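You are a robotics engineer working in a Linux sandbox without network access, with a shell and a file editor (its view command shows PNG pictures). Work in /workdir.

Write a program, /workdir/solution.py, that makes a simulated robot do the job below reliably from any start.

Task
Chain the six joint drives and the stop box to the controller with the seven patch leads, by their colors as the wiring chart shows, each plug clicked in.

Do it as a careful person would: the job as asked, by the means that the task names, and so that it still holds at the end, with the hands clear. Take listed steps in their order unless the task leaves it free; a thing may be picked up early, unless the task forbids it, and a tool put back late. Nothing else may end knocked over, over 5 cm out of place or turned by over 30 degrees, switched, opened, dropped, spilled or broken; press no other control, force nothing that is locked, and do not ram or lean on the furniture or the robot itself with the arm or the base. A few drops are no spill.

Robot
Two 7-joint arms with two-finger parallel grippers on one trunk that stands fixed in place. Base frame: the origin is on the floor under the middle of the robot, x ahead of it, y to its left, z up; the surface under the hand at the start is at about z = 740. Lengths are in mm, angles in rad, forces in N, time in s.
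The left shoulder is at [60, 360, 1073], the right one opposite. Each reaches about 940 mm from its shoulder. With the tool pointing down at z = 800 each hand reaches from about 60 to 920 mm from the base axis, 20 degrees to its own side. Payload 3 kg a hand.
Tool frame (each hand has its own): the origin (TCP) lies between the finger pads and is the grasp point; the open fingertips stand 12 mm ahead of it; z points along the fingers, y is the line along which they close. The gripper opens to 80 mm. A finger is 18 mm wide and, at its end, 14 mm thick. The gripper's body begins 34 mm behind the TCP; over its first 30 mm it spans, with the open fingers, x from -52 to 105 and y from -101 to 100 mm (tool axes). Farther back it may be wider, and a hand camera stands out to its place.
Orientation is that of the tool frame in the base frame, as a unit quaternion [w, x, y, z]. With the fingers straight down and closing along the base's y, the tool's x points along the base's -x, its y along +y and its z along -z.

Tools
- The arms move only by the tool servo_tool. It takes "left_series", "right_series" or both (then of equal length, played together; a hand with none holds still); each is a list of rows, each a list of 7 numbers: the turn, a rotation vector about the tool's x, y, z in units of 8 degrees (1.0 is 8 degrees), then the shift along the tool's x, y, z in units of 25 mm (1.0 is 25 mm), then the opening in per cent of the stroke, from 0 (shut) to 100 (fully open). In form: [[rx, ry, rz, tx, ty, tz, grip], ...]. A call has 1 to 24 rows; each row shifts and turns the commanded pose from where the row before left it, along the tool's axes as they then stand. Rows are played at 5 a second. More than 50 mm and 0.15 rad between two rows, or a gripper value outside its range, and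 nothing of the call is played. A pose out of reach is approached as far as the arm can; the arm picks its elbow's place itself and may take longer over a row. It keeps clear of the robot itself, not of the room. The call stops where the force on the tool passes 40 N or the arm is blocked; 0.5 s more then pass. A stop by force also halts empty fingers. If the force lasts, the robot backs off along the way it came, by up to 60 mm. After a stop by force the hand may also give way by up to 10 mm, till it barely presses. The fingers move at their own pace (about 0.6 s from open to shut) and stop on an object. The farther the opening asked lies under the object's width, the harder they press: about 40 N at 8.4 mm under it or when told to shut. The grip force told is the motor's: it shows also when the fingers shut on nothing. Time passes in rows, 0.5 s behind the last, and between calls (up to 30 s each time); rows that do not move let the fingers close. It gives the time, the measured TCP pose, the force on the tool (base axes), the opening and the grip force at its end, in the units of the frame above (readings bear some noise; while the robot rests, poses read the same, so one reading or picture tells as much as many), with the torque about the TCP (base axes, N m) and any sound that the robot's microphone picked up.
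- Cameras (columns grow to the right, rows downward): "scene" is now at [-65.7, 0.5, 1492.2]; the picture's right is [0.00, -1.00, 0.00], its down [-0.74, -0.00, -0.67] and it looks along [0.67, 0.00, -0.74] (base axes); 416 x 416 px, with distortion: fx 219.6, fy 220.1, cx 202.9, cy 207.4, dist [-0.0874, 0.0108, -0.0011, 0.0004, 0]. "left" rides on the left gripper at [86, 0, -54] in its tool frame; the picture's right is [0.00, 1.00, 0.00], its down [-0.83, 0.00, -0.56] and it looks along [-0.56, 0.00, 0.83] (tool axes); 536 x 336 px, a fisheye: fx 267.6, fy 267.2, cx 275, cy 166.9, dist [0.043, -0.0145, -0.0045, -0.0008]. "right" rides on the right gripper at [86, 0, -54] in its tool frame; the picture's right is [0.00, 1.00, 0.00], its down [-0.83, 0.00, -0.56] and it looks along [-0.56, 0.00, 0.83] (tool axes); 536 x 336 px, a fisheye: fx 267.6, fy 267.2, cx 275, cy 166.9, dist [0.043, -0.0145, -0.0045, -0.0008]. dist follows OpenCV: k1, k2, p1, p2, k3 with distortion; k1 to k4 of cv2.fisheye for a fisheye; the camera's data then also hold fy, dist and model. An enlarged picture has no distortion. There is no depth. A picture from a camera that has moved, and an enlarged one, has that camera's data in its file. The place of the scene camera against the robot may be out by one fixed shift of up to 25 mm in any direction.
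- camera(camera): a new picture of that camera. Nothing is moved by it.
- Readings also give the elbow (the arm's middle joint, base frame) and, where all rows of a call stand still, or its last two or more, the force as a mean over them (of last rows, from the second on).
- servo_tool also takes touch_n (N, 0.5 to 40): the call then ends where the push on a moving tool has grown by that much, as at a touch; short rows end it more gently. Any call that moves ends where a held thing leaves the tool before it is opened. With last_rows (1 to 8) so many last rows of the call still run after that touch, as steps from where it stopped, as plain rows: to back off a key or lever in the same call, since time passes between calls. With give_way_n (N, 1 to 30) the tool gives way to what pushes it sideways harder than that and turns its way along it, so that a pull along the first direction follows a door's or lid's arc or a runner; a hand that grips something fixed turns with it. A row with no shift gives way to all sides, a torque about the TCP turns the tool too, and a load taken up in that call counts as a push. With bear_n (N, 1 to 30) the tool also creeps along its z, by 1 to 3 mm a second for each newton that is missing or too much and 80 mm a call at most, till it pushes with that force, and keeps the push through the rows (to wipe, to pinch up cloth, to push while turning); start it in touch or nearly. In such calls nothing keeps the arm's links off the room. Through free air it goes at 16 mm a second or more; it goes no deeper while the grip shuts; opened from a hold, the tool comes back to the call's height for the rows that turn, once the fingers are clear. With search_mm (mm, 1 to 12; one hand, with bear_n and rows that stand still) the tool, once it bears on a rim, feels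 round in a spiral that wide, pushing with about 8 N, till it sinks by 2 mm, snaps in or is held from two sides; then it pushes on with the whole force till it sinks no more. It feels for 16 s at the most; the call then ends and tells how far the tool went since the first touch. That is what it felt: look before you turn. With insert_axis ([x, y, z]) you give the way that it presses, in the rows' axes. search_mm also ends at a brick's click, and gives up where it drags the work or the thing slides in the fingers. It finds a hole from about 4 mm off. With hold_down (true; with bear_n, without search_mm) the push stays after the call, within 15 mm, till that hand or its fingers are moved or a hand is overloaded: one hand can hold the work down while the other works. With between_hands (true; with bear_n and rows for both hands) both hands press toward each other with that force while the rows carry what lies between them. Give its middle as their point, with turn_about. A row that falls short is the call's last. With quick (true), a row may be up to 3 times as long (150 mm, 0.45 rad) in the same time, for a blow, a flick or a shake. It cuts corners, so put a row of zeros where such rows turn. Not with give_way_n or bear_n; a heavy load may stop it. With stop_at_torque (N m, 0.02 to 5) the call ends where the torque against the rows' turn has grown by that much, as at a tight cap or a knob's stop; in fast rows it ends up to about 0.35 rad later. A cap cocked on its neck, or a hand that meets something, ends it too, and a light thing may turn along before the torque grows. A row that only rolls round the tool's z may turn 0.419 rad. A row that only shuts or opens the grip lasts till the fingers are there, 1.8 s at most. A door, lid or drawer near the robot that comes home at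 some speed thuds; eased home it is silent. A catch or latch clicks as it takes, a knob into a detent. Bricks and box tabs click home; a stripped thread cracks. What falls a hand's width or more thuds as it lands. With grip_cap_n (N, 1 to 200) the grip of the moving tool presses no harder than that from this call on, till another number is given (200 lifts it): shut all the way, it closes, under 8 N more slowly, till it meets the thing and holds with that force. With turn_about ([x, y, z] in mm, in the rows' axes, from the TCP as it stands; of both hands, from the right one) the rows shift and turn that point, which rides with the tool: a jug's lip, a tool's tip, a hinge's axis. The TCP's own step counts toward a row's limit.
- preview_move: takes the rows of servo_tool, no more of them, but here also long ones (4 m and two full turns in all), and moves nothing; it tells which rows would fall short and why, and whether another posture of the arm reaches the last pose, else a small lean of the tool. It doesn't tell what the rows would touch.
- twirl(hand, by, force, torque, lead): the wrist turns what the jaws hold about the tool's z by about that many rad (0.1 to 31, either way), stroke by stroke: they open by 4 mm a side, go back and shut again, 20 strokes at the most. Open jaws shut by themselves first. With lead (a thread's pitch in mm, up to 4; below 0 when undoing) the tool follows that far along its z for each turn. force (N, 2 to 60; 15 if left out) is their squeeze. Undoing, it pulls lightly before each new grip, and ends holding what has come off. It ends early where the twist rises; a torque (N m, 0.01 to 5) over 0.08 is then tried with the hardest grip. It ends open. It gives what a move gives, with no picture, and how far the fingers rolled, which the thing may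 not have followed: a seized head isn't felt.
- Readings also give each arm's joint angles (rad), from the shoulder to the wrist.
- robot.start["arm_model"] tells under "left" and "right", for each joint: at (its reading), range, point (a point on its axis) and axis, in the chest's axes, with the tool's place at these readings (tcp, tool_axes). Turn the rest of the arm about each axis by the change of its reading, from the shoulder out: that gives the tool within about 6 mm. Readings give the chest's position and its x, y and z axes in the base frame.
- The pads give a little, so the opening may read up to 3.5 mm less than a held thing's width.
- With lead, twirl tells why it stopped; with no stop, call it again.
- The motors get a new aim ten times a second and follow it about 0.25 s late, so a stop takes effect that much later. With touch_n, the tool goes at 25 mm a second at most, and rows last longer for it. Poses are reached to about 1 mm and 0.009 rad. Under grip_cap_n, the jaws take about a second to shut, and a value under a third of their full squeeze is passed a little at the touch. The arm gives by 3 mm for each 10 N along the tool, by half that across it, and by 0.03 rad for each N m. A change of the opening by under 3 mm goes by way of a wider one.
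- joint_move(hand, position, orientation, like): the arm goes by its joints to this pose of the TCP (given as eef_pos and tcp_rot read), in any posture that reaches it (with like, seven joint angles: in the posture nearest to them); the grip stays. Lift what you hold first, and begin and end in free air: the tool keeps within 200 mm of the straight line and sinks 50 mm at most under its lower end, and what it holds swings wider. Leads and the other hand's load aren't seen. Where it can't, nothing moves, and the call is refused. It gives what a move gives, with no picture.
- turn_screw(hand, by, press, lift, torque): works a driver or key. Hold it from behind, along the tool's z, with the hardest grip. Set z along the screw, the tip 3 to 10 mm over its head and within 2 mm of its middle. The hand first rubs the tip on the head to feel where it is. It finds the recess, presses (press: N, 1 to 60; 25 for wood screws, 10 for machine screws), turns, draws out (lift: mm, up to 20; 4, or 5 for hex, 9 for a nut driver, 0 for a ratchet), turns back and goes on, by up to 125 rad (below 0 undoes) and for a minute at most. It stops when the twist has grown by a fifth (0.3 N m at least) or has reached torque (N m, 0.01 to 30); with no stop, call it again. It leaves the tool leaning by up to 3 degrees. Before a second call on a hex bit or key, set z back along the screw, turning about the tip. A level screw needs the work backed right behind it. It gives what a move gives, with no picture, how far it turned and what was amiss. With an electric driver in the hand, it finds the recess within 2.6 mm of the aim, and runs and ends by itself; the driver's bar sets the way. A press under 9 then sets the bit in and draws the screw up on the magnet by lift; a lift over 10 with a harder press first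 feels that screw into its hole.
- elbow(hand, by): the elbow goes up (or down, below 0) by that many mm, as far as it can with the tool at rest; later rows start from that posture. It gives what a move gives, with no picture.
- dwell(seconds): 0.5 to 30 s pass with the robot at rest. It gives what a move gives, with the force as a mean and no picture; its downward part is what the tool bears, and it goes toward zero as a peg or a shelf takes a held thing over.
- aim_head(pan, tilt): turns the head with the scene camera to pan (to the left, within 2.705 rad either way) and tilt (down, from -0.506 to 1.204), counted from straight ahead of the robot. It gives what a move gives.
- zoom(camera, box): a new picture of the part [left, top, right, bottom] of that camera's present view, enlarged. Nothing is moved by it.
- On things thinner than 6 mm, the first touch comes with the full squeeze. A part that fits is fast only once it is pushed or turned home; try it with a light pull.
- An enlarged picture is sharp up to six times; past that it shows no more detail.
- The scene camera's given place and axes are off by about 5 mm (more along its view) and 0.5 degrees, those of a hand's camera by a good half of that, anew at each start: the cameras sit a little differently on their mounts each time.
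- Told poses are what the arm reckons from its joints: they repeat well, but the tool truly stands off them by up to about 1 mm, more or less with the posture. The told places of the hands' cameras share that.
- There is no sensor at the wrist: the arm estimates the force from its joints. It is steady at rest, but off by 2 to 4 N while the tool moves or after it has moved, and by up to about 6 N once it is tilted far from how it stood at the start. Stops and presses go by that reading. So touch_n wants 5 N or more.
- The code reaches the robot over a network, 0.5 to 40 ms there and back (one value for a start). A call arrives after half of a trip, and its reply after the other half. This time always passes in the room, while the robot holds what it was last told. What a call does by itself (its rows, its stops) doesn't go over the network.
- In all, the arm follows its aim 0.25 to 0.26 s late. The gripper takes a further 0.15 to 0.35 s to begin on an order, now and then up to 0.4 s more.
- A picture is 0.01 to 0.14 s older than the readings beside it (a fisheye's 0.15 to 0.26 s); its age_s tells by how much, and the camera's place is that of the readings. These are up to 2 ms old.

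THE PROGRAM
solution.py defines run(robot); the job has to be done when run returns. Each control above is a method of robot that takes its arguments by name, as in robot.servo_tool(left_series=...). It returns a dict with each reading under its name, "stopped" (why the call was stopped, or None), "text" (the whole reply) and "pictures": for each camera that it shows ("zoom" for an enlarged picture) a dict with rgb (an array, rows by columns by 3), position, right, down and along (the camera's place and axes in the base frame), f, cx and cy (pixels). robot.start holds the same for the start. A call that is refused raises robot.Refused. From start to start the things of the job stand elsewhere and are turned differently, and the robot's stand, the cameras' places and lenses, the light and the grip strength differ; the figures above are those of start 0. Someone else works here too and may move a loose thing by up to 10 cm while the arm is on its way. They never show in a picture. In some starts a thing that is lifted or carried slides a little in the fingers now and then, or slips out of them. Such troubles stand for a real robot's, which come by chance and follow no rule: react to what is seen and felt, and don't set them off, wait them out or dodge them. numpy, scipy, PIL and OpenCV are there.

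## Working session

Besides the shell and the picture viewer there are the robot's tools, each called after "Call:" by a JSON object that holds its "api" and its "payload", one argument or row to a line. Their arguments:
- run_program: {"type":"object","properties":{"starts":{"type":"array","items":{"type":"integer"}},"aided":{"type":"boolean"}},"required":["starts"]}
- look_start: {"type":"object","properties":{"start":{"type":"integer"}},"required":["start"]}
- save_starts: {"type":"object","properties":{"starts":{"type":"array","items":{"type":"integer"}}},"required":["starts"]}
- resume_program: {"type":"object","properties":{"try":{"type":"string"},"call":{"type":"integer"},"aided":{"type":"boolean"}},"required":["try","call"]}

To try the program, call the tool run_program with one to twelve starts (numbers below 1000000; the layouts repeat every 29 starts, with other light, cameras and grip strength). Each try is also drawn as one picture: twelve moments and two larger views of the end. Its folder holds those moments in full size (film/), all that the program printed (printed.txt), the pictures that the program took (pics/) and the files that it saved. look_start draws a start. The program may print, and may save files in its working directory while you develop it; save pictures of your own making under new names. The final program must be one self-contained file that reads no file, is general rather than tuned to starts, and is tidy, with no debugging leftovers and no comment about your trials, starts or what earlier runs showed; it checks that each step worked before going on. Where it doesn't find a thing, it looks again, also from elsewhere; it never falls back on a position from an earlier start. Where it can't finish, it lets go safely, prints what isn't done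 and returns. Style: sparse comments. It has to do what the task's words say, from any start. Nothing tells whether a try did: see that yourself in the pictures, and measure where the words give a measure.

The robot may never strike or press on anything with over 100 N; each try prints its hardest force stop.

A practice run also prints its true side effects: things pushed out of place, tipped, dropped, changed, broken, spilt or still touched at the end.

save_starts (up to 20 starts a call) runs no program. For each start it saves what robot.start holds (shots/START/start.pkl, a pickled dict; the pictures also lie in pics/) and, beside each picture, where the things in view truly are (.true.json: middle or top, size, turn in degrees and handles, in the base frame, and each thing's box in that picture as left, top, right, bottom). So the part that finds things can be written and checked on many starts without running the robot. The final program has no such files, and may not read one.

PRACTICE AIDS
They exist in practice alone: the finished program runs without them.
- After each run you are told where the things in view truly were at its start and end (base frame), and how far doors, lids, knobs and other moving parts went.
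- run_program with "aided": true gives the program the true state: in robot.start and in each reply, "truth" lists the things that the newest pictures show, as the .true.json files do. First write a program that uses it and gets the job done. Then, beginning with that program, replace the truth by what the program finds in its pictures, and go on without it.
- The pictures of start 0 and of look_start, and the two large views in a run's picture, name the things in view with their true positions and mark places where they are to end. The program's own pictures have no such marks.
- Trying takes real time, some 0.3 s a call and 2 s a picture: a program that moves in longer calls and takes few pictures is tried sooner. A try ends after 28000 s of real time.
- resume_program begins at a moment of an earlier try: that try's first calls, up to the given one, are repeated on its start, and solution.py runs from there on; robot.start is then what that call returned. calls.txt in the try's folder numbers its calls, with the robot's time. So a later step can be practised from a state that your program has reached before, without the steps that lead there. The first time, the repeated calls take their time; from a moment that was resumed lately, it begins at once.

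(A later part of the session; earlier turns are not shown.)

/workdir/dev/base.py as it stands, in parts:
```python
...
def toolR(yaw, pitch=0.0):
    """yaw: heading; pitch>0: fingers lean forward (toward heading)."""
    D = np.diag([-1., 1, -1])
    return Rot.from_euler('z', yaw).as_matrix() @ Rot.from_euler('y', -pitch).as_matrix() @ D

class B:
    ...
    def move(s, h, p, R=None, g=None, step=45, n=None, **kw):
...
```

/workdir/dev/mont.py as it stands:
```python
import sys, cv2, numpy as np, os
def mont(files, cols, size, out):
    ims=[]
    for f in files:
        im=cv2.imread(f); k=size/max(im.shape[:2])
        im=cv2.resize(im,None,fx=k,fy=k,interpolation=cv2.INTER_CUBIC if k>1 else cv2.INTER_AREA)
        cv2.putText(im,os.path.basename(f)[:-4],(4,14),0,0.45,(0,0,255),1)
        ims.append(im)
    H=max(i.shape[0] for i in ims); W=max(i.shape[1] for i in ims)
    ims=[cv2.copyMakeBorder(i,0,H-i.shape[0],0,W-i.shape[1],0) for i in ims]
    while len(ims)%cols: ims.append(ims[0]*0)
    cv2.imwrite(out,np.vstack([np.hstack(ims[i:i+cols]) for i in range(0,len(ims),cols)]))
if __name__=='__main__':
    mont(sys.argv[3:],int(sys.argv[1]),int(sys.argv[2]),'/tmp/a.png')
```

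View /tmp/a.png

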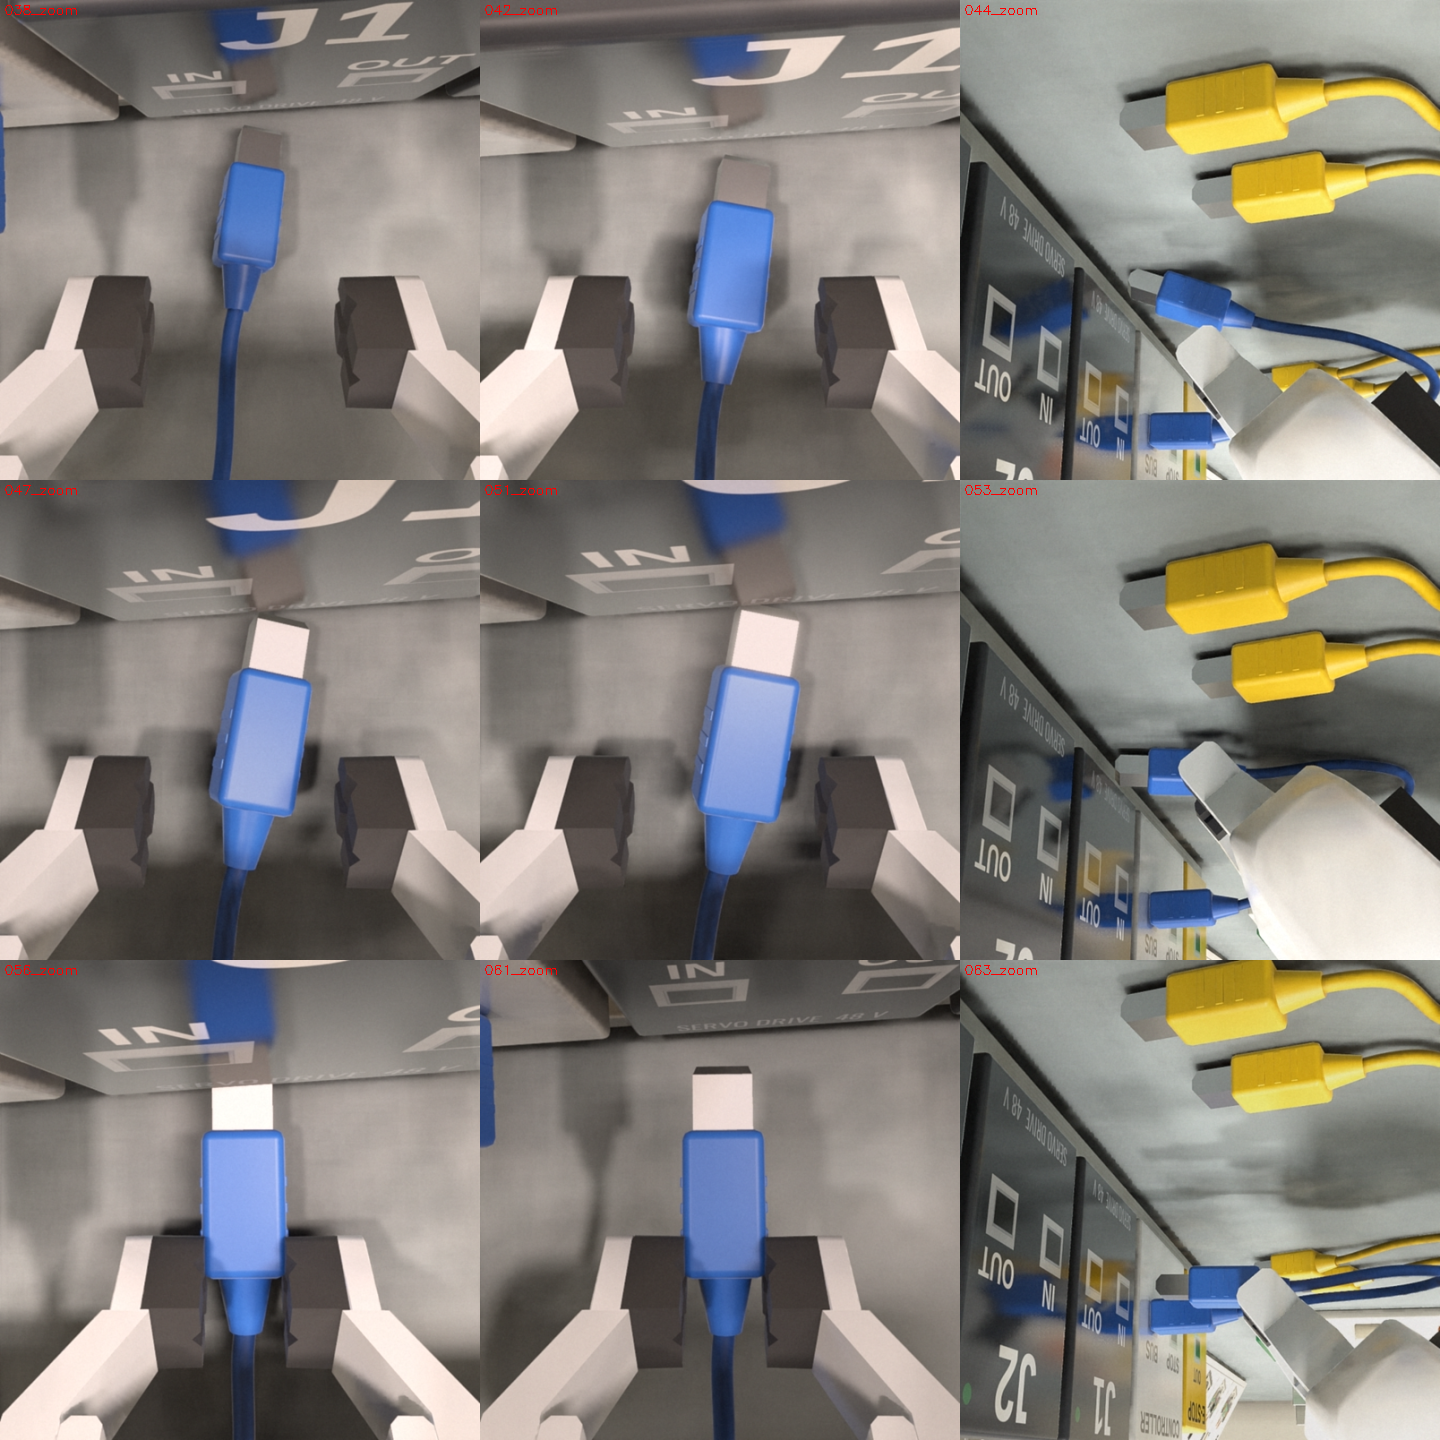

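```bash
cd /workdir
cat dev/base.py > solution.py; cat >> solution.py <<'E'

FL = np.diag([-1., -1, 1])
def run(robot):
    b = B(robot)
    for h, s in (('left', 1), ('right', -1)):
        b.move(h, [560, 250 * s, 1030], toolR(-s * np.pi / 2))
        b.move(h, [620, 210 * s - 40, 990], toolR(0, np.radians(42)) @ FL)
        print(b.r[h + '_joint angles'])
    robot.dwell(seconds=0.5)
    for h in ('left', 'right'):
        robot.camera(camera=h)
        robot.zoom(camera=h, box=[135, 56, 415, 336])
        print(b.r[h + '_width'])
        b.move(h, b.cmd[h][0], g=25, n=5)
        r = robot.dwell(seconds=0.5)
        print('W', r[h + '_width'])
        robot.zoom(camera=h, box=[205, 190, 345, 330])
E
```

```text
(no output)
```

Call:
{"api": "run_program", "payload": {
  "starts": [0,1,3,4,5,7,14,18,21,24,25,27],
  "aided": true
}}

```text
start 0: the program ran to its end; ended at 20 s after 15 calls; force stops 0; side effects: none; picture: runs/009_start0/film.png
truly, at the start (base frame, mm): red patch lead middle [573.0, 53.0, 743.0]; red plug middle [644.0, 70.0, 747.0], turned -97.0 degrees; red plug middle [638.0, 20.0, 747.0], turned -97.0 degrees; blue patch lead middle [584.0, 254.0, 743.0]; blue plug middle [652.0, 282.0, 747.0], turned -87.0 degrees; blue plug middle [655.0, 232.0, 747.0], turned -87.0 degrees; blue patch lead middle [596.0, -54.0, 743.0]; blue plug middle [664.0, -26.0, 747.0], turned -87.0 degrees; blue plug middle [666.0, -76.0, 747.0], turned -87.0 degrees; blue patch lead middle [650.0, -264.0, 743.0]; blue plug middle [724.0, -267.0, 747.0], turned -112.0 degrees; blue plug middle [705.0, -313.0, 747.0], turned -112.0 degrees; yellow patch lead middle [660.0, 354.0, 743.0]; yellow plug middle [714.0, 405.0, 747.0], turned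 -66.0 degrees; yellow plug middle [734.0, 359.0, 747.0], turned -66.0 degrees; yellow patch lead middle [663.0, 84.0, 745.0]
truly, at the end (base frame, mm): red patch lead middle [573.0, 53.0, 743.0]; red plug middle [644.0, 70.0, 747.0], turned -97.0 degrees; red plug middle [638.0, 20.0, 747.0], turned -97.0 degrees; blue patch lead middle [584.0, 254.0, 743.0]; blue plug middle [652.0, 282.0, 747.0], turned -87.0 degrees; blue plug middle [655.0, 232.0, 747.0], turned -87.0 degrees; blue patch lead middle [596.0, -54.0, 743.0]; blue plug middle [664.0, -26.0, 747.0], turned -87.0 degrees; blue plug middle [666.0, -76.0, 747.0], turned -87.0 degrees; blue patch lead middle [650.0, -264.0, 743.0]; blue plug middle [724.0, -267.0, 747.0], turned -112.0 degrees; blue plug middle [705.0, -313.0, 747.0], turned -112.0 degrees; yellow patch lead middle [660.0, 354.0, 743.0]; yellow plug middle [714.0, 405.0, 747.0], turned -66.0 degrees; yellow plug middle [734.0, 359.0, 747.0], turned -66.0 degrees; yellow patch lead middle [663.0, 84.0, 745.0]
left to [ 560.  250. 1030.] err [-0.3 -0.4 -0.8] [0.006 0.006 0.006] F [-0.4, 0.0, -0.6] w 80.1 stop None pics [] t 2.9
left to [620. 170. 990.] err [ 0.2  0.1 -0.2] [-0.004 -0.001  0.   ] F [-0.4, 0.5, 0.2] w 80.1 stop None pics [] t 6.0
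[0.162, 0.12, 0.073, 2.286, -1.478, 0.161, -1.496]
right to [ 560. -250. 1030.] err [ 0.3 -0.8 -0.6] [-0.001 -0.001 -0.   ] F [0.8, -2.0, -1.6] w 80.1 stop None pics [] t 9.1
right to [ 620. -250.  990.] err [ 0.   0.5 -0.4] [ 0.002 -0.001  0.001] F [2.6, -0.9, -2.0] w 80.1 stop None pics [] t 12.2
[0.126, 0.093, -0.075, 2.318, -1.635, 0.026, -1.463]
80.1
left to [620. 170. 990.] err [0.1 0.  0.1] [-0.001 -0.001  0.002] F [-0.3, 0.5, 0.0] w 19.8 stop None pics [] t 15.6
W 19.8
80.1
right to [ 620. -250.  990.] err [-0.2 -0.4 -0.1] [ 0.003 -0.001  0.003] F [1.7, -1.9, -1.5] w 19.8 stop None pics [] t 18.5
W 19.8

start 1: the program ran to its end; ended at 20 s after 15 calls; force stops 0; side effects: none; picture: runs/009_start1/film.png
truly, at the start (base frame, mm): red patch lead middle [638.0, 10.0, 743.0]; red plug middle [707.0, 36.0, 747.0], turned -89.0 degrees; red plug middle [707.0, -14.0, 747.0], turned -89.0 degrees; blue patch lead middle [581.0, 234.0, 744.0]; blue plug middle [655.0, 231.0, 747.0], turned -112.0 degrees; blue plug middle [636.0, 185.0, 747.0], turned -112.0 degrees; blue patch lead middle [687.0, -146.0, 743.0]; blue plug middle [756.0, -121.0, 747.0], turned -90.0 degrees; blue plug middle [757.0, -171.0, 747.0], turned -90.0 degrees; blue patch lead middle [663.0, -281.0, 743.0]; blue plug middle [735.0, -266.0, 747.0], turned -98.0 degrees; blue plug middle [728.0, -316.0, 747.0], turned -98.0 degrees; yellow patch lead middle [651.0, 232.0, 743.0]; yellow plug middle [706.0, 282.0, 747.0], turned -68.0 degrees; yellow plug middle [724.0, 235.0, 747.0], turned -68.0 degrees; yellow patch lead middle [675.0, 146.0, 743.0]
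truly, at the end (base frame, mm): red patch lead middle [638.0, 10.0, 743.0]; red plug middle [707.0, 36.0, 747.0], turned -89.0 degrees; red plug middle [707.0, -14.0, 747.0], turned -89.0 degrees; blue patch lead middle [581.0, 234.0, 744.0]; blue plug middle [655.0, 231.0, 747.0], turned -112.0 degrees; blue plug middle [636.0, 185.0, 747.0], turned -112.0 degrees; blue patch lead middle [687.0, -146.0, 743.0]; blue plug middle [756.0, -121.0, 747.0], turned -90.0 degrees; blue plug middle [757.0, -171.0, 747.0], turned -90.0 degrees; blue patch lead middle [663.0, -281.0, 743.0]; blue plug middle [735.0, -266.0, 747.0], turned -98.0 degrees; blue plug middle [728.0, -316.0, 747.0], turned -98.0 degrees; yellow patch lead middle [651.0, 232.0, 743.0]; yellow plug middle [706.0, 282.0, 747.0], turned -68.0 degrees; yellow plug middle [724.0, 235.0, 747.0], turned -68.0 degrees; yellow patch lead middle [675.0, 146.0, 743.0]
left to [ 560.  250. 1030.] err [-0.2 -0.1  0. ] [ 0.001 -0.001  0.003] F [-0.3, 1.1, 1.5] w 80.0 stop None pics [] t 3.0
left to [620. 170. 990.] err [0.4 0.3 0.7] [ 0.002 -0.001  0.001] F [-2.2, 0.8, 2.3] w 80.0 stop None pics [] t 6.1
[0.197, 0.117, 0.04, 2.288, -1.457, 0.166, -1.511]
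right to [ 560. -250. 1030.] err [ 0.2 -0.7 -0.6] [ 0.001 -0.004 -0.003] F [1.3, 2.4, -0.3] w 80.0 stop None pics [] t 9.1
right to [ 620. -250.  990.] err [ 0.2 -0.6  0.7] [ 0.001 -0.001 -0.002] F [0.8, -0.3, 0.0] w 80.0 stop None pics [] t 12.2
[0.044, 0.091, 0.005, 2.321, -1.621, 0.031, -1.485]
80.0
left to [620. 170. 990.] err [0.3 0.4 0.9] [ 0.003 -0.001 -0.003] F [-0.3, 1.0, 1.4] w 20.2 stop None pics [] t 15.5
W 20.2
80.0
right to [ 620. -250.  990.] err [ 0.  -0.5  0.4] [ 0.002 -0.001  0.001] F [0.1, 0.2, 0.8] w 20.4 stop None pics [] t 19.0
W 20.4

start 3: the program ran to its end; ended at 20 s after 15 calls; force stops 0; side effects: none; picture: runs/009_start3/film.png
truly, at the start (base frame, mm): red patch lead middle [629.0, -150.0, 743.0]; red plug middle [693.0, -135.0, 747.0], turned -84.0 degrees; red plug middle [698.0, -185.0, 747.0], turned -84.0 degrees; blue patch lead middle [633.0, -6.0, 743.0]; blue plug middle [704.0, 11.0, 747.0], turned -96.0 degrees; blue plug middle [699.0, -39.0, 747.0], turned -96.0 degrees; blue patch lead middle [523.0, -206.0, 743.0]; blue plug middle [590.0, -174.0, 747.0], turned -85.0 degrees; blue plug middle [595.0, -224.0, 747.0], turned -85.0 degrees; blue patch lead middle [569.0, -376.0, 743.0]; blue plug middle [641.0, -362.0, 747.0], turned -98.0 degrees; blue plug middle [633.0, -411.0, 747.0], turned -98.0 degrees; yellow patch lead middle [543.0, 199.0, 743.0]; yellow plug middle [606.0, 237.0, 747.0], turned -79.0 degrees; yellow plug middle [616.0, 188.0, 747.0], turned -79.0 degrees; yellow patch lead middle [633.0, 85.0, 743.0]
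truly, at the end (base frame, mm): red patch lead middle [629.0, -150.0, 743.0]; red plug middle [693.0, -135.0, 747.0], turned -84.0 degrees; red plug middle [698.0, -185.0, 747.0], turned -84.0 degrees; blue patch lead middle [633.0, -6.0, 743.0]; blue plug middle [704.0, 11.0, 747.0], turned -96.0 degrees; blue plug middle [699.0, -39.0, 747.0], turned -96.0 degrees; blue patch lead middle [523.0, -206.0, 743.0]; blue plug middle [590.0, -174.0, 747.0], turned -85.0 degrees; blue plug middle [595.0, -224.0, 747.0], turned -85.0 degrees; blue patch lead middle [569.0, -376.0, 743.0]; blue plug middle [641.0, -362.0, 747.0], turned -98.0 degrees; blue plug middle [633.0, -411.0, 747.0], turned -98.0 degrees; yellow patch lead middle [543.0, 199.0, 743.0]; yellow plug middle [606.0, 237.0, 747.0], turned -79.0 degrees; yellow plug middle [616.0, 188.0, 747.0], turned -79.0 degrees; yellow patch lead middle [633.0, 85.0, 743.0]
left to [ 560.  250. 1030.] err [-0.2  0.2  0.1] [0.    0.    0.006] F [-0.4, 0.1, 0.9] w 80.0 stop None pics [] t 3.0
left to [620. 170. 990.] err [ 0.1  0.  -0.1] [-0.001 -0.003 -0.003] F [-0.3, 3.1, 0.2] w 80.0 stop None pics [] t 6.2
[0.208, 0.119, 0.028, 2.288, -1.456, 0.159, -1.51]
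right to [ 560. -250. 1030.] err [-0.2 -0.2  0.5] [-0.006  0.003 -0.001] F [-0.1, -0.6, 0.9] w 80.0 stop None pics [] t 9.1
right to [ 620. -250.  990.] err [-0.3  0.3  0.3] [ 0.001 -0.001 -0.004] F [-1.1, 0.0, -1.2] w 80.0 stop None pics [] t 12.3
[0.126, 0.089, -0.075, 2.323, -1.611, 0.028, -1.492]
80.0
left to [620. 170. 990.] err [ 0.  -0.1  0.1] [-0.001 -0.003 -0.003] F [-0.1, 3.2, -0.2] w 19.8 stop None pics [] t 15.7
W 19.8
80.0
right to [ 620. -250.  990.] err [-0.2  0.4  0.3] [-0.002 -0.003 -0.001] F [-0.6, -0.3, -1.1] w 20.2 stop None pics [] t 19.0
W 20.2

start 4: the program ran to its end; ended at 20 s after 15 calls; force stops 0; side effects: none; picture: runs/009_start4/film.png
truly, at the start (base frame, mm): red patch lead middle [616.0, -93.0, 743.0]; red plug middle [687.0, -74.0, 747.0], turned -95.0 degrees; red plug middle [682.0, -124.0, 747.0], turned -95.0 degrees; blue patch lead middle [545.0, 118.0, 743.0]; blue plug middle [618.0, 110.0, 747.0], turned -116.0 degrees; blue plug middle [596.0, 65.0, 747.0], turned -116.0 degrees; blue patch lead middle [563.0, -195.0, 743.0]; blue plug middle [632.0, -168.0, 747.0], turned -88.0 degrees; blue plug middle [633.0, -218.0, 747.0], turned -88.0 degrees; blue patch lead middle [621.0, -365.0, 743.0]; blue plug middle [695.0, -370.0, 747.0], turned -114.0 degrees; blue plug middle [674.0, -416.0, 747.0], turned -114.0 degrees; yellow patch lead middle [641.0, 227.0, 743.0]; yellow plug middle [715.0, 226.0, 747.0], turned -111.0 degrees; yellow plug middle [697.0, 179.0, 747.0], turned -111.0 degrees; yellow patch lead middle [659.0, 89.0, 743.0]
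truly, at the end (base frame, mm): red patch lead middle [616.0, -93.0, 743.0]; red plug middle [687.0, -74.0, 747.0], turned -95.0 degrees; red plug middle [682.0, -124.0, 747.0], turned -95.0 degrees; blue patch lead middle [545.0, 118.0, 743.0]; blue plug middle [618.0, 110.0, 747.0], turned -116.0 degrees; blue plug middle [596.0, 65.0, 747.0], turned -116.0 degrees; blue patch lead middle [563.0, -195.0, 743.0]; blue plug middle [632.0, -168.0, 747.0], turned -88.0 degrees; blue plug middle [633.0, -218.0, 747.0], turned -88.0 degrees; blue patch lead middle [621.0, -365.0, 743.0]; blue plug middle [695.0, -370.0, 747.0], turned -114.0 degrees; blue plug middle [674.0, -416.0, 747.0], turned -114.0 degrees; yellow patch lead middle [641.0, 227.0, 743.0]; yellow plug middle [715.0, 226.0, 747.0], turned -111.0 degrees; yellow plug middle [697.0, 179.0, 747.0], turned -111.0 degrees; yellow patch lead middle [659.0, 89.0, 743.0]
left to [ 560.  250. 1030.] err [-0.2 -0.8  0.2] [0.003 0.    0.   ] F [0.1, 1.7, 0.8] w 80.0 stop None pics [] t 3.0
left to [620. 170. 990.] err [ 0.2 -0.6 -0.1] [-0.003 -0.001  0.003] F [0.6, 2.3, 2.2] w 80.0 stop None pics [] t 6.1
[0.283, 0.119, -0.047, 2.288, -1.456, 0.15, -1.51]
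right to [ 560. -250. 1030.] err [-0.1  0.2  0.1] [-0.001  0.001 -0.003] F [-0.7, -0.8, 1.4] w 80.0 stop None pics [] t 9.0
right to [ 620. -250.  990.] err [ 0.2  0.  -0.6] [ 0.002 -0.001 -0.006] F [-1.0, -1.2, 1.8] w 80.0 stop None pics [] t 12.3
[0.194, 0.093, -0.143, 2.32, -1.618, 0.023, -1.482]
80.0
left to [620. 170. 990.] err [-0.3 -0.5  0.5] [-0.002 -0.001 -0.001] F [1.9, 1.6, 0.7] w 19.9 stop None pics [] t 15.6
W 19.9
80.0
right to [ 620. -250.  990.] err [ 0.4  0.  -0.4] [-0.    -0.001 -0.004] F [-0.6, -1.1, 2.4] w 20.2 stop None pics [] t 19.0
W 20.2

start 5: the program ran to its end; ended at 20 s after 15 calls; force stops 0; side effects: none; picture: runs/009_start5/film.png
truly, at the start (base frame, mm): red patch lead middle [590.0, -96.0, 743.0]; red plug middle [662.0, -78.0, 747.0], turned -96.0 degrees; red plug middle [656.0, -128.0, 747.0], turned -96.0 degrees; blue patch lead middle [677.0, 130.0, 743.0]; blue plug middle [750.0, 139.0, 747.0], turned -103.0 degrees; blue plug middle [739.0, 90.0, 747.0], turned -102.0 degrees; blue patch lead middle [590.0, -196.0, 743.0]; blue plug middle [661.0, -174.0, 747.0], turned -93.0 degrees; blue plug middle [658.0, -224.0, 747.0], turned -93.0 degrees; blue patch lead middle [661.0, -382.0, 743.0]; blue plug middle [731.0, -406.0, 747.0], turned -128.0 degrees; blue plug middle [699.0, -445.0, 747.0], turned -128.0 degrees; yellow patch lead middle [577.0, 220.0, 743.0]; yellow plug middle [651.0, 214.0, 747.0], turned -115.0 degrees; yellow plug middle [629.0, 169.0, 747.0], turned -114.0 degrees; yellow patch lead middle [597.0, 14.0, 743.0]
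truly, at the end (base frame, mm): red patch lead middle [590.0, -96.0, 743.0]; red plug middle [662.0, -78.0, 747.0], turned -96.0 degrees; red plug middle [656.0, -128.0, 747.0], turned -96.0 degrees; blue patch lead middle [677.0, 130.0, 743.0]; blue plug middle [750.0, 139.0, 747.0], turned -103.0 degrees; blue plug middle [739.0, 90.0, 747.0], turned -102.0 degrees; blue patch lead middle [590.0, -196.0, 743.0]; blue plug middle [661.0, -174.0, 747.0], turned -93.0 degrees; blue plug middle [658.0, -224.0, 747.0], turned -93.0 degrees; blue patch lead middle [661.0, -382.0, 743.0]; blue plug middle [731.0, -406.0, 747.0], turned -128.0 degrees; blue plug middle [699.0, -445.0, 747.0], turned -128.0 degrees; yellow patch lead middle [577.0, 220.0, 743.0]; yellow plug middle [651.0, 214.0, 747.0], turned -115.0 degrees; yellow plug middle [629.0, 169.0, 747.0], turned -114.0 degrees; yellow patch lead middle [597.0, 14.0, 743.0]
left to [ 560.  250. 1030.] err [-0.1  0.4  0.7] [-0.004  0.001  0.006] F [1.3, -0.1, 0.2] w 80.0 stop None pics [] t 3.0
left to [620. 170. 990.] err [0.6 0.2 0.5] [-0.001  0.003  0.002] F [-0.7, -0.4, -0.2] w 80.0 stop None pics [] t 6.2
[0.19, 0.119, 0.045, 2.285, -1.477, 0.161, -1.497]
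right to [ 560. -250. 1030.] err [-0.4 -0.3 -0.2] [ 0.     0.003 -0.003] F [0.3, 0.8, 0.3] w 80.0 stop None pics [] t 9.1
right to [ 620. -250.  990.] err [ 0.1  0.  -0.1] [ 0.001 -0.003 -0.004] F [-1.5, 2.4, 0.2] w 80.0 stop None pics [] t 12.2
[0.129, 0.091, -0.08, 2.321, -1.616, 0.026, -1.487]
80.0
left to [620. 170. 990.] err [0.5 0.2 0.7] [-0.002  0.002 -0.001] F [1.0, -1.4, -0.3] w 20.0 stop None pics [] t 15.4
W 20.0
80.0
right to [ 620. -250.  990.] err [ 0.2 -0.1 -0.2] [ 0.001 -0.003 -0.002] F [-1.2, 1.7, 0.0] w 20.0 stop None pics [] t 18.9
W 20.0

start 7: the program ran to its end; ended at 19 s after 15 calls; force stops 0; side effects: none; picture: runs/009_start7/film.png
truly, at the start (base frame, mm): red patch lead middle [677.0, -222.0, 743.0]; red plug middle [733.0, -175.0, 747.0], turned -70.0 degrees; red plug middle [750.0, -222.0, 747.0], turned -70.0 degrees; blue patch lead middle [584.0, 61.0, 743.0]; blue plug middle [652.0, 89.0, 747.0], turned -87.0 degrees; blue plug middle [655.0, 39.0, 747.0], turned -87.0 degrees; blue patch lead middle [602.0, -235.0, 743.0]; blue plug middle [674.0, -217.0, 747.0], turned -95.0 degrees; blue plug middle [669.0, -267.0, 747.0], turned -95.0 degrees; blue patch lead middle [668.0, -501.0, 743.0]; blue plug middle [724.0, -453.0, 747.0], turned -70.0 degrees; blue plug middle [741.0, -500.0, 747.0], turned -70.0 degrees; yellow patch lead middle [694.0, 70.0, 744.0]; yellow plug middle [741.0, 66.0, 747.0], turned -89.0 degrees; yellow plug middle [742.0, 16.0, 747.0], turned -89.0 degrees; yellow patch lead middle [616.0, -127.0, 743.0]
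truly, at the end (base frame, mm): red patch lead middle [677.0, -222.0, 743.0]; red plug middle [733.0, -175.0, 747.0], turned -70.0 degrees; red plug middle [750.0, -222.0, 747.0], turned -70.0 degrees; blue patch lead middle [584.0, 61.0, 743.0]; blue plug middle [652.0, 89.0, 747.0], turned -87.0 degrees; blue plug middle [655.0, 39.0, 747.0], turned -87.0 degrees; blue patch lead middle [602.0, -235.0, 743.0]; blue plug middle [674.0, -217.0, 747.0], turned -95.0 degrees; blue plug middle [669.0, -267.0, 747.0], turned -95.0 degrees; blue patch lead middle [668.0, -501.0, 743.0]; blue plug middle [724.0, -453.0, 747.0], turned -70.0 degrees; blue plug middle [741.0, -500.0, 747.0], turned -70.0 degrees; yellow patch lead middle [694.0, 70.0, 744.0]; yellow plug middle [741.0, 66.0, 747.0], turned -89.0 degrees; yellow plug middle [742.0, 16.0, 747.0], turned -89.0 degrees; yellow patch lead middle [616.0, -127.0, 743.0]
left to [ 560.  250. 1030.] err [-0.2  0.2 -0.3] [ 0.001 -0.001  0.003] F [1.8, -0.5, 0.7] w 79.9 stop None pics [] t 2.9
left to [620. 170. 990.] err [-0.1 -0.5 -0.6] [0.003 0.003 0.003] F [-0.2, -0.5, 1.2] w 79.9 stop None pics [] t 6.0
[0.302, 0.119, -0.066, 2.286, -1.471, 0.155, -1.492]
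right to [ 560. -250. 1030.] err [ 0.3  0.5 -0.1] [-0.001  0.004 -0.006] F [-1.5, -0.2, 0.8] w 79.9 stop None pics [] t 8.9
right to [ 620. -250.  990.] err [ 0.   0.3 -0.6] [ 0.002 -0.001  0.001] F [-0.4, -1.2, 0.9] w 79.9 stop None pics [] t 12.1
[0.066, 0.091, -0.016, 2.321, -1.623, 0.031, -1.477]
79.9
left to [620. 170. 990.] err [ 0.1 -0.2 -0.4] [ 0.003  0.002 -0.001] F [-0.1, -1.1, 0.7] w 20.3 stop None pics [] t 15.3
W 20.3
79.9
right to [ 620. -250.  990.] err [ 0.   0.1 -0.6] [ 0.002 -0.001  0.001] F [0.1, -1.0, 0.7] w 19.6 stop None pics [] t 18.4
W 19.6

start 14: the program ran to its end; ended at 20 s after 15 calls; force stops 0; side effects: none; picture: runs/009_start14/film.png
truly, at the start (base frame, mm): red patch lead middle [628.0, -193.0, 743.0]; red plug middle [692.0, -177.0, 747.0], turned -84.0 degrees; red plug middle [697.0, -227.0, 747.0], turned -84.0 degrees; blue patch lead middle [493.0, 36.0, 743.0]; blue plug middle [565.0, 52.0, 747.0], turned -97.0 degrees; blue plug middle [559.0, 2.0, 747.0], turned -97.0 degrees; blue patch lead middle [542.0, -280.0, 743.0]; blue plug middle [587.0, -223.0, 747.0], turned -58.0 degrees; blue plug middle [614.0, -265.0, 747.0], turned -58.0 degrees; blue patch lead middle [513.0, -412.0, 743.0]; blue plug middle [585.0, -425.0, 747.0], turned -120.0 degrees; blue plug middle [560.0, -468.0, 747.0], turned -120.0 degrees; yellow patch lead middle [575.0, 212.0, 743.0]; yellow plug middle [650.0, 211.0, 747.0], turned -111.0 degrees; yellow plug middle [632.0, 164.0, 747.0], turned -111.0 degrees; yellow patch lead middle [599.0, -9.0, 744.0]
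truly, at the end (base frame, mm): red patch lead middle [628.0, -193.0, 743.0]; red plug middle [692.0, -177.0, 747.0], turned -84.0 degrees; red plug middle [697.0, -227.0, 747.0], turned -84.0 degrees; blue patch lead middle [493.0, 36.0, 743.0]; blue plug middle [565.0, 52.0, 747.0], turned -97.0 degrees; blue plug middle [559.0, 2.0, 747.0], turned -97.0 degrees; blue patch lead middle [542.0, -280.0, 743.0]; blue plug middle [587.0, -223.0, 747.0], turned -58.0 degrees; blue plug middle [614.0, -265.0, 747.0], turned -58.0 degrees; blue patch lead middle [513.0, -412.0, 743.0]; blue plug middle [585.0, -425.0, 747.0], turned -120.0 degrees; blue plug middle [560.0, -468.0, 747.0], turned -120.0 degrees; yellow patch lead middle [575.0, 212.0, 743.0]; yellow plug middle [650.0, 211.0, 747.0], turned -111.0 degrees; yellow plug middle [632.0, 164.0, 747.0], turned -111.0 degrees; yellow patch lead middle [599.0, -9.0, 744.0]
left to [ 560.  250. 1030.] err [ 0.3  0.  -0.8] [0.    0.    0.008] F [1.2, -0.7, 0.0] w 79.9 stop None pics [] t 2.9
left to [620. 170. 990.] err [ 0.5 -1.  -0.6] [-0.002  0.005 -0.001] F [0.7, -0.3, -0.4] w 79.9 stop None pics [] t 6.1
[0.162, 0.122, 0.075, 2.281, -1.497, 0.164, -1.475]
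right to [ 560. -250. 1030.] err [-0.1  0.3 -0.4] [ 0.  0. -0.] F [1.4, -1.7, 1.2] w 79.9 stop None pics [] t 9.0
right to [ 620. -250.  990.] err [ 0.   0.2 -0.7] [ 0.001  0.003 -0.002] F [0.2, 1.9, 1.7] w 79.9 stop None pics [] t 12.1
[0.079, 0.093, -0.026, 2.316, -1.658, 0.033, -1.445]
79.9
left to [620. 170. 990.] err [ 0.6 -0.8 -0.6] [-0.003  0.003 -0.003] F [0.7, -0.6, -1.7] w 19.4 stop None pics [] t 15.3
W 19.4
79.9
right to [ 620. -250.  990.] err [ 0.   0.2 -0.8] [-0.001  0.003  0.002] F [1.3, 1.0, 0.8] w 20.2 stop None pics [] t 18.5
W 20.2

start 18: the program ran to its end; ended at 20 s after 15 calls; force stops 0; side effects: none; picture: runs/009_start18/film.png
truly, at the start (base frame, mm): red patch lead middle [601.0, -80.0, 743.0]; red plug middle [659.0, -34.0, 747.0], turned -72.0 degrees; red plug middle [675.0, -82.0, 747.0], turned -72.0 degrees; blue patch lead middle [637.0, 105.0, 743.0]; blue plug middle [704.0, 115.0, 747.0], turned -91.0 degrees; blue plug middle [703.0, 65.0, 747.0], turned -91.0 degrees; blue patch lead middle [634.0, -187.0, 743.0]; blue plug middle [702.0, -156.0, 747.0], turned -85.0 degrees; blue plug middle [706.0, -206.0, 747.0], turned -85.0 degrees; blue patch lead middle [628.0, -421.0, 743.0]; blue plug middle [690.0, -381.0, 747.0], turned -77.0 degrees; blue plug middle [701.0, -430.0, 747.0], turned -77.0 degrees; yellow patch lead middle [528.0, 286.0, 743.0]; yellow plug middle [598.0, 310.0, 747.0], turned -91.0 degrees; yellow plug middle [597.0, 260.0, 747.0], turned -91.0 degrees; yellow patch lead middle [518.0, 92.0, 743.0]
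truly, at the end (base frame, mm): red patch lead middle [601.0, -80.0, 743.0]; red plug middle [659.0, -34.0, 747.0], turned -72.0 degrees; red plug middle [675.0, -82.0, 747.0], turned -72.0 degrees; blue patch lead middle [637.0, 105.0, 743.0]; blue plug middle [704.0, 115.0, 747.0], turned -91.0 degrees; blue plug middle [703.0, 65.0, 747.0], turned -91.0 degrees; blue patch lead middle [634.0, -187.0, 743.0]; blue plug middle [702.0, -156.0, 747.0], turned -85.0 degrees; blue plug middle [706.0, -206.0, 747.0], turned -85.0 degrees; blue patch lead middle [628.0, -421.0, 743.0]; blue plug middle [690.0, -381.0, 747.0], turned -77.0 degrees; blue plug middle [701.0, -430.0, 747.0], turned -77.0 degrees; yellow patch lead middle [528.0, 286.0, 743.0]; yellow plug middle [598.0, 310.0, 747.0], turned -91.0 degrees; yellow plug middle [597.0, 260.0, 747.0], turned -91.0 degrees; yellow patch lead middle [518.0, 92.0, 743.0]
left to [ 560.  250. 1030.] err [0.4 0.  0.1] [ 0.    -0.003  0.   ] F [-0.6, -0.2, 0.6] w 79.9 stop None pics [] t 2.9
left to [620. 170. 990.] err [0.4 0.3 0.7] [-0.001  0.002  0.002] F [-2.1, -0.7, -0.6] w 79.9 stop None pics [] t 6.2
[0.206, 0.117, 0.03, 2.286, -1.47, 0.161, -1.503]
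right to [ 560. -250. 1030.] err [-0.1  0.2  0.6] [-0.003  0.003 -0.   ] F [0.8, 0.2, 0.4] w 79.9 stop None pics [] t 9.1
right to [ 620. -250.  990.] err [-0.5  0.2  0.5] [ 0.003  0.003 -0.003] F [1.7, -0.4, -1.9] w 79.9 stop None pics [] t 12.2
[0.094, 0.089, -0.044, 2.32, -1.644, 0.03, -1.459]
79.9
left to [620. 170. 990.] err [0.2 0.2 0.8] [0.002 0.002 0.001] F [-2.1, -0.4, 0.2] w 20.5 stop None pics [] t 15.3
W 20.5
79.9
right to [ 620. -250.  990.] err [-0.4  0.2  0.3] [0.002 0.002 0.001] F [2.8, -1.5, -1.0] w 19.8 stop None pics [] t 18.9
W 19.8

start 21: the program ran to its end; ended at 20 s after 15 calls; force stops 0; side effects: none; picture: runs/009_start21/film.png
truly, at the start (base frame, mm): red patch lead middle [562.0, 44.0, 743.0]; red plug middle [624.0, 84.0, 747.0], turned -77.0 degrees; red plug middle [635.0, 36.0, 747.0], turned -77.0 degrees; blue patch lead middle [579.0, 282.0, 743.0]; blue plug middle [652.0, 272.0, 747.0], turned -117.0 degrees; blue plug middle [629.0, 227.0, 747.0], turned -117.0 degrees; blue patch lead middle [628.0, -30.0, 743.0]; blue plug middle [701.0, -36.0, 747.0], turned -114.0 degrees; blue plug middle [681.0, -81.0, 747.0], turned -114.0 degrees; blue patch lead middle [671.0, -205.0, 743.0]; blue plug middle [746.0, -188.0, 747.0], turned -108.0 degrees; blue plug middle [731.0, -235.0, 747.0], turned -108.0 degrees; yellow patch lead middle [592.0, 417.0, 743.0]; yellow plug middle [666.0, 417.0, 747.0], turned -110.0 degrees; yellow plug middle [649.0, 370.0, 747.0], turned -110.0 degrees; yellow patch lead middle [666.0, 142.0, 743.0]
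truly, at the end (base frame, mm): red patch lead middle [562.0, 44.0, 743.0]; red plug middle [624.0, 84.0, 747.0], turned -77.0 degrees; red plug middle [635.0, 36.0, 747.0], turned -77.0 degrees; blue patch lead middle [579.0, 282.0, 743.0]; blue plug middle [652.0, 272.0, 747.0], turned -117.0 degrees; blue plug middle [629.0, 227.0, 747.0], turned -117.0 degrees; blue patch lead middle [628.0, -30.0, 743.0]; blue plug middle [701.0, -36.0, 747.0], turned -114.0 degrees; blue plug middle [681.0, -81.0, 747.0], turned -114.0 degrees; blue patch lead middle [671.0, -205.0, 743.0]; blue plug middle [746.0, -188.0, 747.0], turned -108.0 degrees; blue plug middle [731.0, -235.0, 747.0], turned -108.0 degrees; yellow patch lead middle [592.0, 417.0, 743.0]; yellow plug middle [666.0, 417.0, 747.0], turned -110.0 degrees; yellow plug middle [649.0, 370.0, 747.0], turned -110.0 degrees; yellow patch lead middle [666.0, 142.0, 743.0]
left to [ 560.  250. 1030.] err [ 0.2 -0.5 -0.3] [ 0.004 -0.001  0.003] F [1.5, -0.4, 1.4] w 80.0 stop None pics [] t 3.0
left to [620. 170. 990.] err [ 0.5 -0.3 -0.7] [-0.004  0.005  0.   ] F [1.6, 0.6, 0.7] w 80.0 stop None pics [] t 6.2
[0.23, 0.122, 0.003, 2.283, -1.491, 0.154, -1.478]
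right to [ 560. -250. 1030.] err [-0.7 -0.6 -0.1] [ 0.004 -0.001  0.001] F [0.0, -0.1, 1.5] w 80.0 stop None pics [] t 9.1
right to [ 620. -250.  990.] err [-0.4 -0.1  0.1] [-0.001 -0.001  0.002] F [0.2, 1.3, 2.1] w 80.0 stop None pics [] t 12.3
[0.005, 0.089, 0.049, 2.323, -1.625, 0.04, -1.478]
80.0
left to [620. 170. 990.] err [ 0.5 -0.2 -0.4] [-0.003  0.003 -0.003] F [4.3, 0.0, 2.7] w 20.0 stop None pics [] t 15.5
W 20.0
80.0
right to [ 620. -250.  990.] err [-0.4 -0.1  0.3] [-0.003 -0.001  0.003] F [0.3, 1.7, 2.6] w 19.8 stop None pics [] t 18.6
W 19.8

start 24: the program ran to its end; ended at 20 s after 15 calls; force stops 0; side effects: none; picture: runs/009_start24/film.png
truly, at the start (base frame, mm): red patch lead middle [522.0, 17.0, 743.0]; red plug middle [576.0, 63.0, 747.0], turned -70.0 degrees; red plug middle [594.0, 28.0, 747.0], turned -63.0 degrees; blue patch lead middle [615.0, 240.0, 743.0]; blue plug middle [684.0, 266.0, 747.0], turned -89.0 degrees; blue plug middle [685.0, 216.0, 747.0], turned -89.0 degrees; blue patch lead middle [624.0, -117.0, 743.0]; blue plug middle [672.0, -62.0, 747.0], turned -61.0 degrees; blue plug middle [697.0, -105.0, 747.0], turned -61.0 degrees; blue patch lead middle [568.0, -297.0, 763.0]; blue plug middle [631.0, -327.0, 754.0], turned 156.0 degrees; blue plug middle [619.0, -340.0, 749.0], turned -35.0 degrees; yellow patch lead middle [519.0, 320.0, 743.0]; yellow plug middle [581.0, 360.0, 747.0], turned -78.0 degrees; yellow plug middle [592.0, 311.0, 747.0], turned -78.0 degrees; yellow patch lead middle [582.0, 116.0, 743.0]
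truly, at the end (base frame, mm): red patch lead middle [522.0, 17.0, 743.0]; red plug middle [576.0, 63.0, 747.0], turned -70.0 degrees; red plug middle [594.0, 28.0, 747.0], turned -63.0 degrees; blue patch lead middle [615.0, 240.0, 743.0]; blue plug middle [684.0, 266.0, 747.0], turned -89.0 degrees; blue plug middle [685.0, 216.0, 747.0], turned -89.0 degrees; blue patch lead middle [624.0, -117.0, 743.0]; blue plug middle [672.0, -62.0, 747.0], turned -61.0 degrees; blue plug middle [697.0, -105.0, 747.0], turned -61.0 degrees; blue patch lead middle [568.0, -297.0, 763.0]; blue plug middle [631.0, -327.0, 754.0], turned 156.0 degrees; blue plug middle [619.0, -340.0, 749.0], turned -35.0 degrees; yellow patch lead middle [519.0, 320.0, 743.0]; yellow plug middle [581.0, 360.0, 747.0], turned -78.0 degrees; yellow plug middle [592.0, 311.0, 747.0], turned -78.0 degrees; yellow patch lead middle [582.0, 116.0, 743.0]
left to [ 560.  250. 1030.] err [-0.4 -0.1  0.3] [-0.     0.003  0.003] F [1.0, 0.3, 0.3] w 79.9 stop None pics [] t 3.0
left to [620. 170. 990.] err [-0.1  0.1  0.3] [-0.002 -0.003 -0.001] F [0.2, 0.6, 0.2] w 79.9 stop None pics [] t 6.1
[0.206, 0.117, 0.028, 2.288, -1.459, 0.157, -1.51]
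right to [ 560. -250. 1030.] err [ 0.   0.5 -0.3] [ 0.003 -0.006 -0.003] F [0.9, 0.3, 1.3] w 79.9 stop None pics [] t 9.1
right to [ 620. -250.  990.] err [ 0.2  0.6 -0.2] [ 0.001 -0.001 -0.002] F [1.9, 1.8, 1.7] w 79.9 stop None pics [] t 12.2
[0.019, 0.091, 0.035, 2.32, -1.63, 0.037, -1.477]
79.9
left to [620. 170. 990.] err [0.  0.1 0.3] [-0.001 -0.003 -0.003] F [0.3, 0.0, -0.3] w 20.5 stop None pics [] t 15.5
W 20.5
79.9
right to [ 620. -250.  990.] err [0.1 0.5 0.1] [-0.001 -0.001  0.002] F [0.0, 1.1, 1.7] w 20.2 stop None pics [] t 18.8
W 20.2

start 25: the program ran to its end; ended at 20 s after 15 calls; force stops 0; side effects: none; picture: runs/009_start25/film.png
truly, at the start (base frame, mm): red patch lead middle [563.0, -160.0, 743.0]; red plug middle [634.0, -139.0, 747.0], turned -93.0 degrees; red plug middle [631.0, -189.0, 747.0], turned -93.0 degrees; blue patch lead middle [503.0, 48.0, 743.0]; blue plug middle [568.0, 82.0, 747.0], turned -81.0 degrees; blue plug middle [575.0, 34.0, 747.0], turned -81.0 degrees; blue patch lead middle [510.0, -254.0, 743.0]; blue plug middle [582.0, -239.0, 747.0], turned -98.0 degrees; blue plug middle [575.0, -289.0, 747.0], turned -98.0 degrees; blue patch lead middle [563.0, -506.0, 743.0]; blue plug middle [623.0, -464.0, 747.0], turned -75.0 degrees; blue plug middle [636.0, -512.0, 747.0], turned -75.0 degrees; yellow patch lead middle [582.0, 109.0, 743.0]; yellow plug middle [631.0, 149.0, 747.0], turned -54.0 degrees; yellow plug middle [660.0, 108.0, 747.0], turned -54.0 degrees; yellow patch lead middle [536.0, -14.0, 743.0]
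truly, at the end (base frame, mm): red patch lead middle [563.0, -160.0, 743.0]; red plug middle [634.0, -139.0, 747.0], turned -93.0 degrees; red plug middle [631.0, -189.0, 747.0], turned -93.0 degrees; blue patch lead middle [503.0, 48.0, 743.0]; blue plug middle [568.0, 82.0, 747.0], turned -81.0 degrees; blue plug middle [575.0, 34.0, 747.0], turned -81.0 degrees; blue patch lead middle [510.0, -254.0, 743.0]; blue plug middle [582.0, -239.0, 747.0], turned -98.0 degrees; blue plug middle [575.0, -289.0, 747.0], turned -98.0 degrees; blue patch lead middle [563.0, -506.0, 743.0]; blue plug middle [623.0, -464.0, 747.0], turned -75.0 degrees; blue plug middle [636.0, -512.0, 747.0], turned -75.0 degrees; yellow patch lead middle [582.0, 109.0, 743.0]; yellow plug middle [631.0, 149.0, 747.0], turned -54.0 degrees; yellow plug middle [660.0, 108.0, 747.0], turned -54.0 degrees; yellow patch lead middle [536.0, -14.0, 743.0]
left to [ 560.  250. 1030.] err [ 0.5 -0.2 -0.2] [-0.003 -0.     0.003] F [-1.4, 0.4, 0.4] w 80.1 stop None pics [] t 3.2
left to [620. 170. 990.] err [ 0.  -0.1  0.1] [ 0.002 -0.001  0.007] F [-0.4, 2.0, 0.9] w 80.1 stop None pics [] t 6.3
[0.164, 0.117, 0.073, 2.288, -1.47, 0.166, -1.506]
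right to [ 560. -250. 1030.] err [-0.1 -0.1 -0.7] [-0.003  0.006 -0.003] F [-2.2, -0.6, -0.5] w 80.1 stop None pics [] t 9.2
right to [ 620. -250.  990.] err [-0.3  0.4 -0.2] [-0.004  0.003 -0.001] F [-1.4, -2.3, -0.4] w 80.1 stop None pics [] t 12.3
[0.168, 0.091, -0.115, 2.32, -1.637, 0.033, -1.457]
80.1
left to [620. 170. 990.] err [0.  0.  0.2] [ 0.001 -0.001  0.003] F [-0.5, 1.4, 1.8] w 19.5 stop None pics [] t 15.8
W 19.5
80.1
right to [ 620. -250.  990.] err [-0.2 -0.2 -0.9] [-0.005  0.002  0.002] F [-1.0, -2.3, -0.8] w 20.4 stop None pics [] t 19.0
W 20.4

start 27: the program ran to its end; ended at 20 s after 15 calls; force stops 0; side effects: none; picture: runs/009_start27/film.png
truly, at the start (base frame, mm): red patch lead middle [622.0, 76.0, 743.0]; red plug middle [694.0, 102.0, 747.0], turned -97.0 degrees; red plug middle [688.0, 53.0, 747.0], turned -97.0 degrees; blue patch lead middle [524.0, 268.0, 743.0]; blue plug middle [596.0, 282.0, 747.0], turned -99.0 degrees; blue plug middle [589.0, 233.0, 747.0], turned -99.0 degrees; blue patch lead middle [513.0, -50.0, 743.0]; blue plug middle [579.0, -16.0, 747.0], turned -82.0 degrees; blue plug middle [585.0, -65.0, 747.0], turned -82.0 degrees; blue patch lead middle [577.0, -214.0, 745.0]; blue plug middle [647.0, -229.0, 748.0], turned -122.0 degrees; blue plug middle [626.0, -268.0, 747.0], turned -118.0 degrees; yellow patch lead middle [526.0, 391.0, 743.0]; yellow plug middle [600.0, 384.0, 747.0], turned -116.0 degrees; yellow plug middle [578.0, 339.0, 747.0], turned -116.0 degrees; yellow patch lead middle [549.0, 140.0, 743.0]
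truly, at the end (base frame, mm): red patch lead middle [622.0, 76.0, 743.0]; red plug middle [694.0, 102.0, 747.0], turned -97.0 degrees; red plug middle [688.0, 53.0, 747.0], turned -97.0 degrees; blue patch lead middle [524.0, 268.0, 743.0]; blue plug middle [596.0, 282.0, 747.0], turned -99.0 degrees; blue plug middle [589.0, 233.0, 747.0], turned -99.0 degrees; blue patch lead middle [513.0, -50.0, 743.0]; blue plug middle [579.0, -16.0, 747.0], turned -82.0 degrees; blue plug middle [585.0, -65.0, 747.0], turned -82.0 degrees; blue patch lead middle [577.0, -214.0, 745.0]; blue plug middle [647.0, -229.0, 748.0], turned -122.0 degrees; blue plug middle [626.0, -268.0, 747.0], turned -118.0 degrees; yellow patch lead middle [526.0, 391.0, 743.0]; yellow plug middle [600.0, 384.0, 747.0], turned -116.0 degrees; yellow plug middle [578.0, 339.0, 747.0], turned -116.0 degrees; yellow patch lead middle [549.0, 140.0, 743.0]
left to [ 560.  250. 1030.] err [ 0.2 -0.5 -0.3] [-0.001  0.001  0.006] F [0.1, 1.1, -1.5] w 79.9 stop None pics [] t 3.0
left to [620. 170. 990.] err [-0.1 -0.4  1. ] [0.002 0.005 0.001] F [0.5, -1.6, 1.0] w 79.9 stop None pics [] t 6.1
[0.267, 0.117, -0.031, 2.286, -1.471, 0.157, -1.492]
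right to [ 560. -250. 1030.] err [-0.6 -0.2  0. ] [-0.001 -0.001 -0.006] F [-0.8, 1.3, -0.3] w 79.9 stop None pics [] t 9.0
right to [ 620. -250.  990.] err [-0.6  0.1  0. ] [-0.002  0.008 -0.001] F [-1.2, 2.2, 1.2] w 79.9 stop None pics [] t 12.2
[0.154, 0.091, -0.099, 2.316, -1.665, 0.031, -1.431]
79.9
left to [620. 170. 990.] err [ 0.  -0.1  0.9] [ 0.003  0.003 -0.003] F [-0.2, -1.3, 0.5] w 20.0 stop None pics [] t 15.6
W 20.0
79.9
right to [ 620. -250.  990.] err [-0.5  0.  -0.2] [-0.003  0.005  0.001] F [-1.4, 2.6, 0.0] w 19.6 stop None pics [] t 19.1
W 19.6
```

```bash
cd /workdir
ls runs/009_start0/pics; python3 dev/mont.py 4 480 $(for s in 0 4 7 24; do ls runs/009_start$s/pics/*_{left,right}.png | grep -v 000_; done) $(ls runs/009_start4/pics/*zoom.png)
```

```text
000_left.json
000_left.png
000_right.json
000_right.png
000_scene.json
000_scene.png
008_left.json
008_left.png
009_zoom.json
009_zoom.png
012_zoom.json
012_zoom.png
013_right.json
013_right.png
014_zoom.json
014_zoom.png
018_zoom.json
018_zoom.png
```

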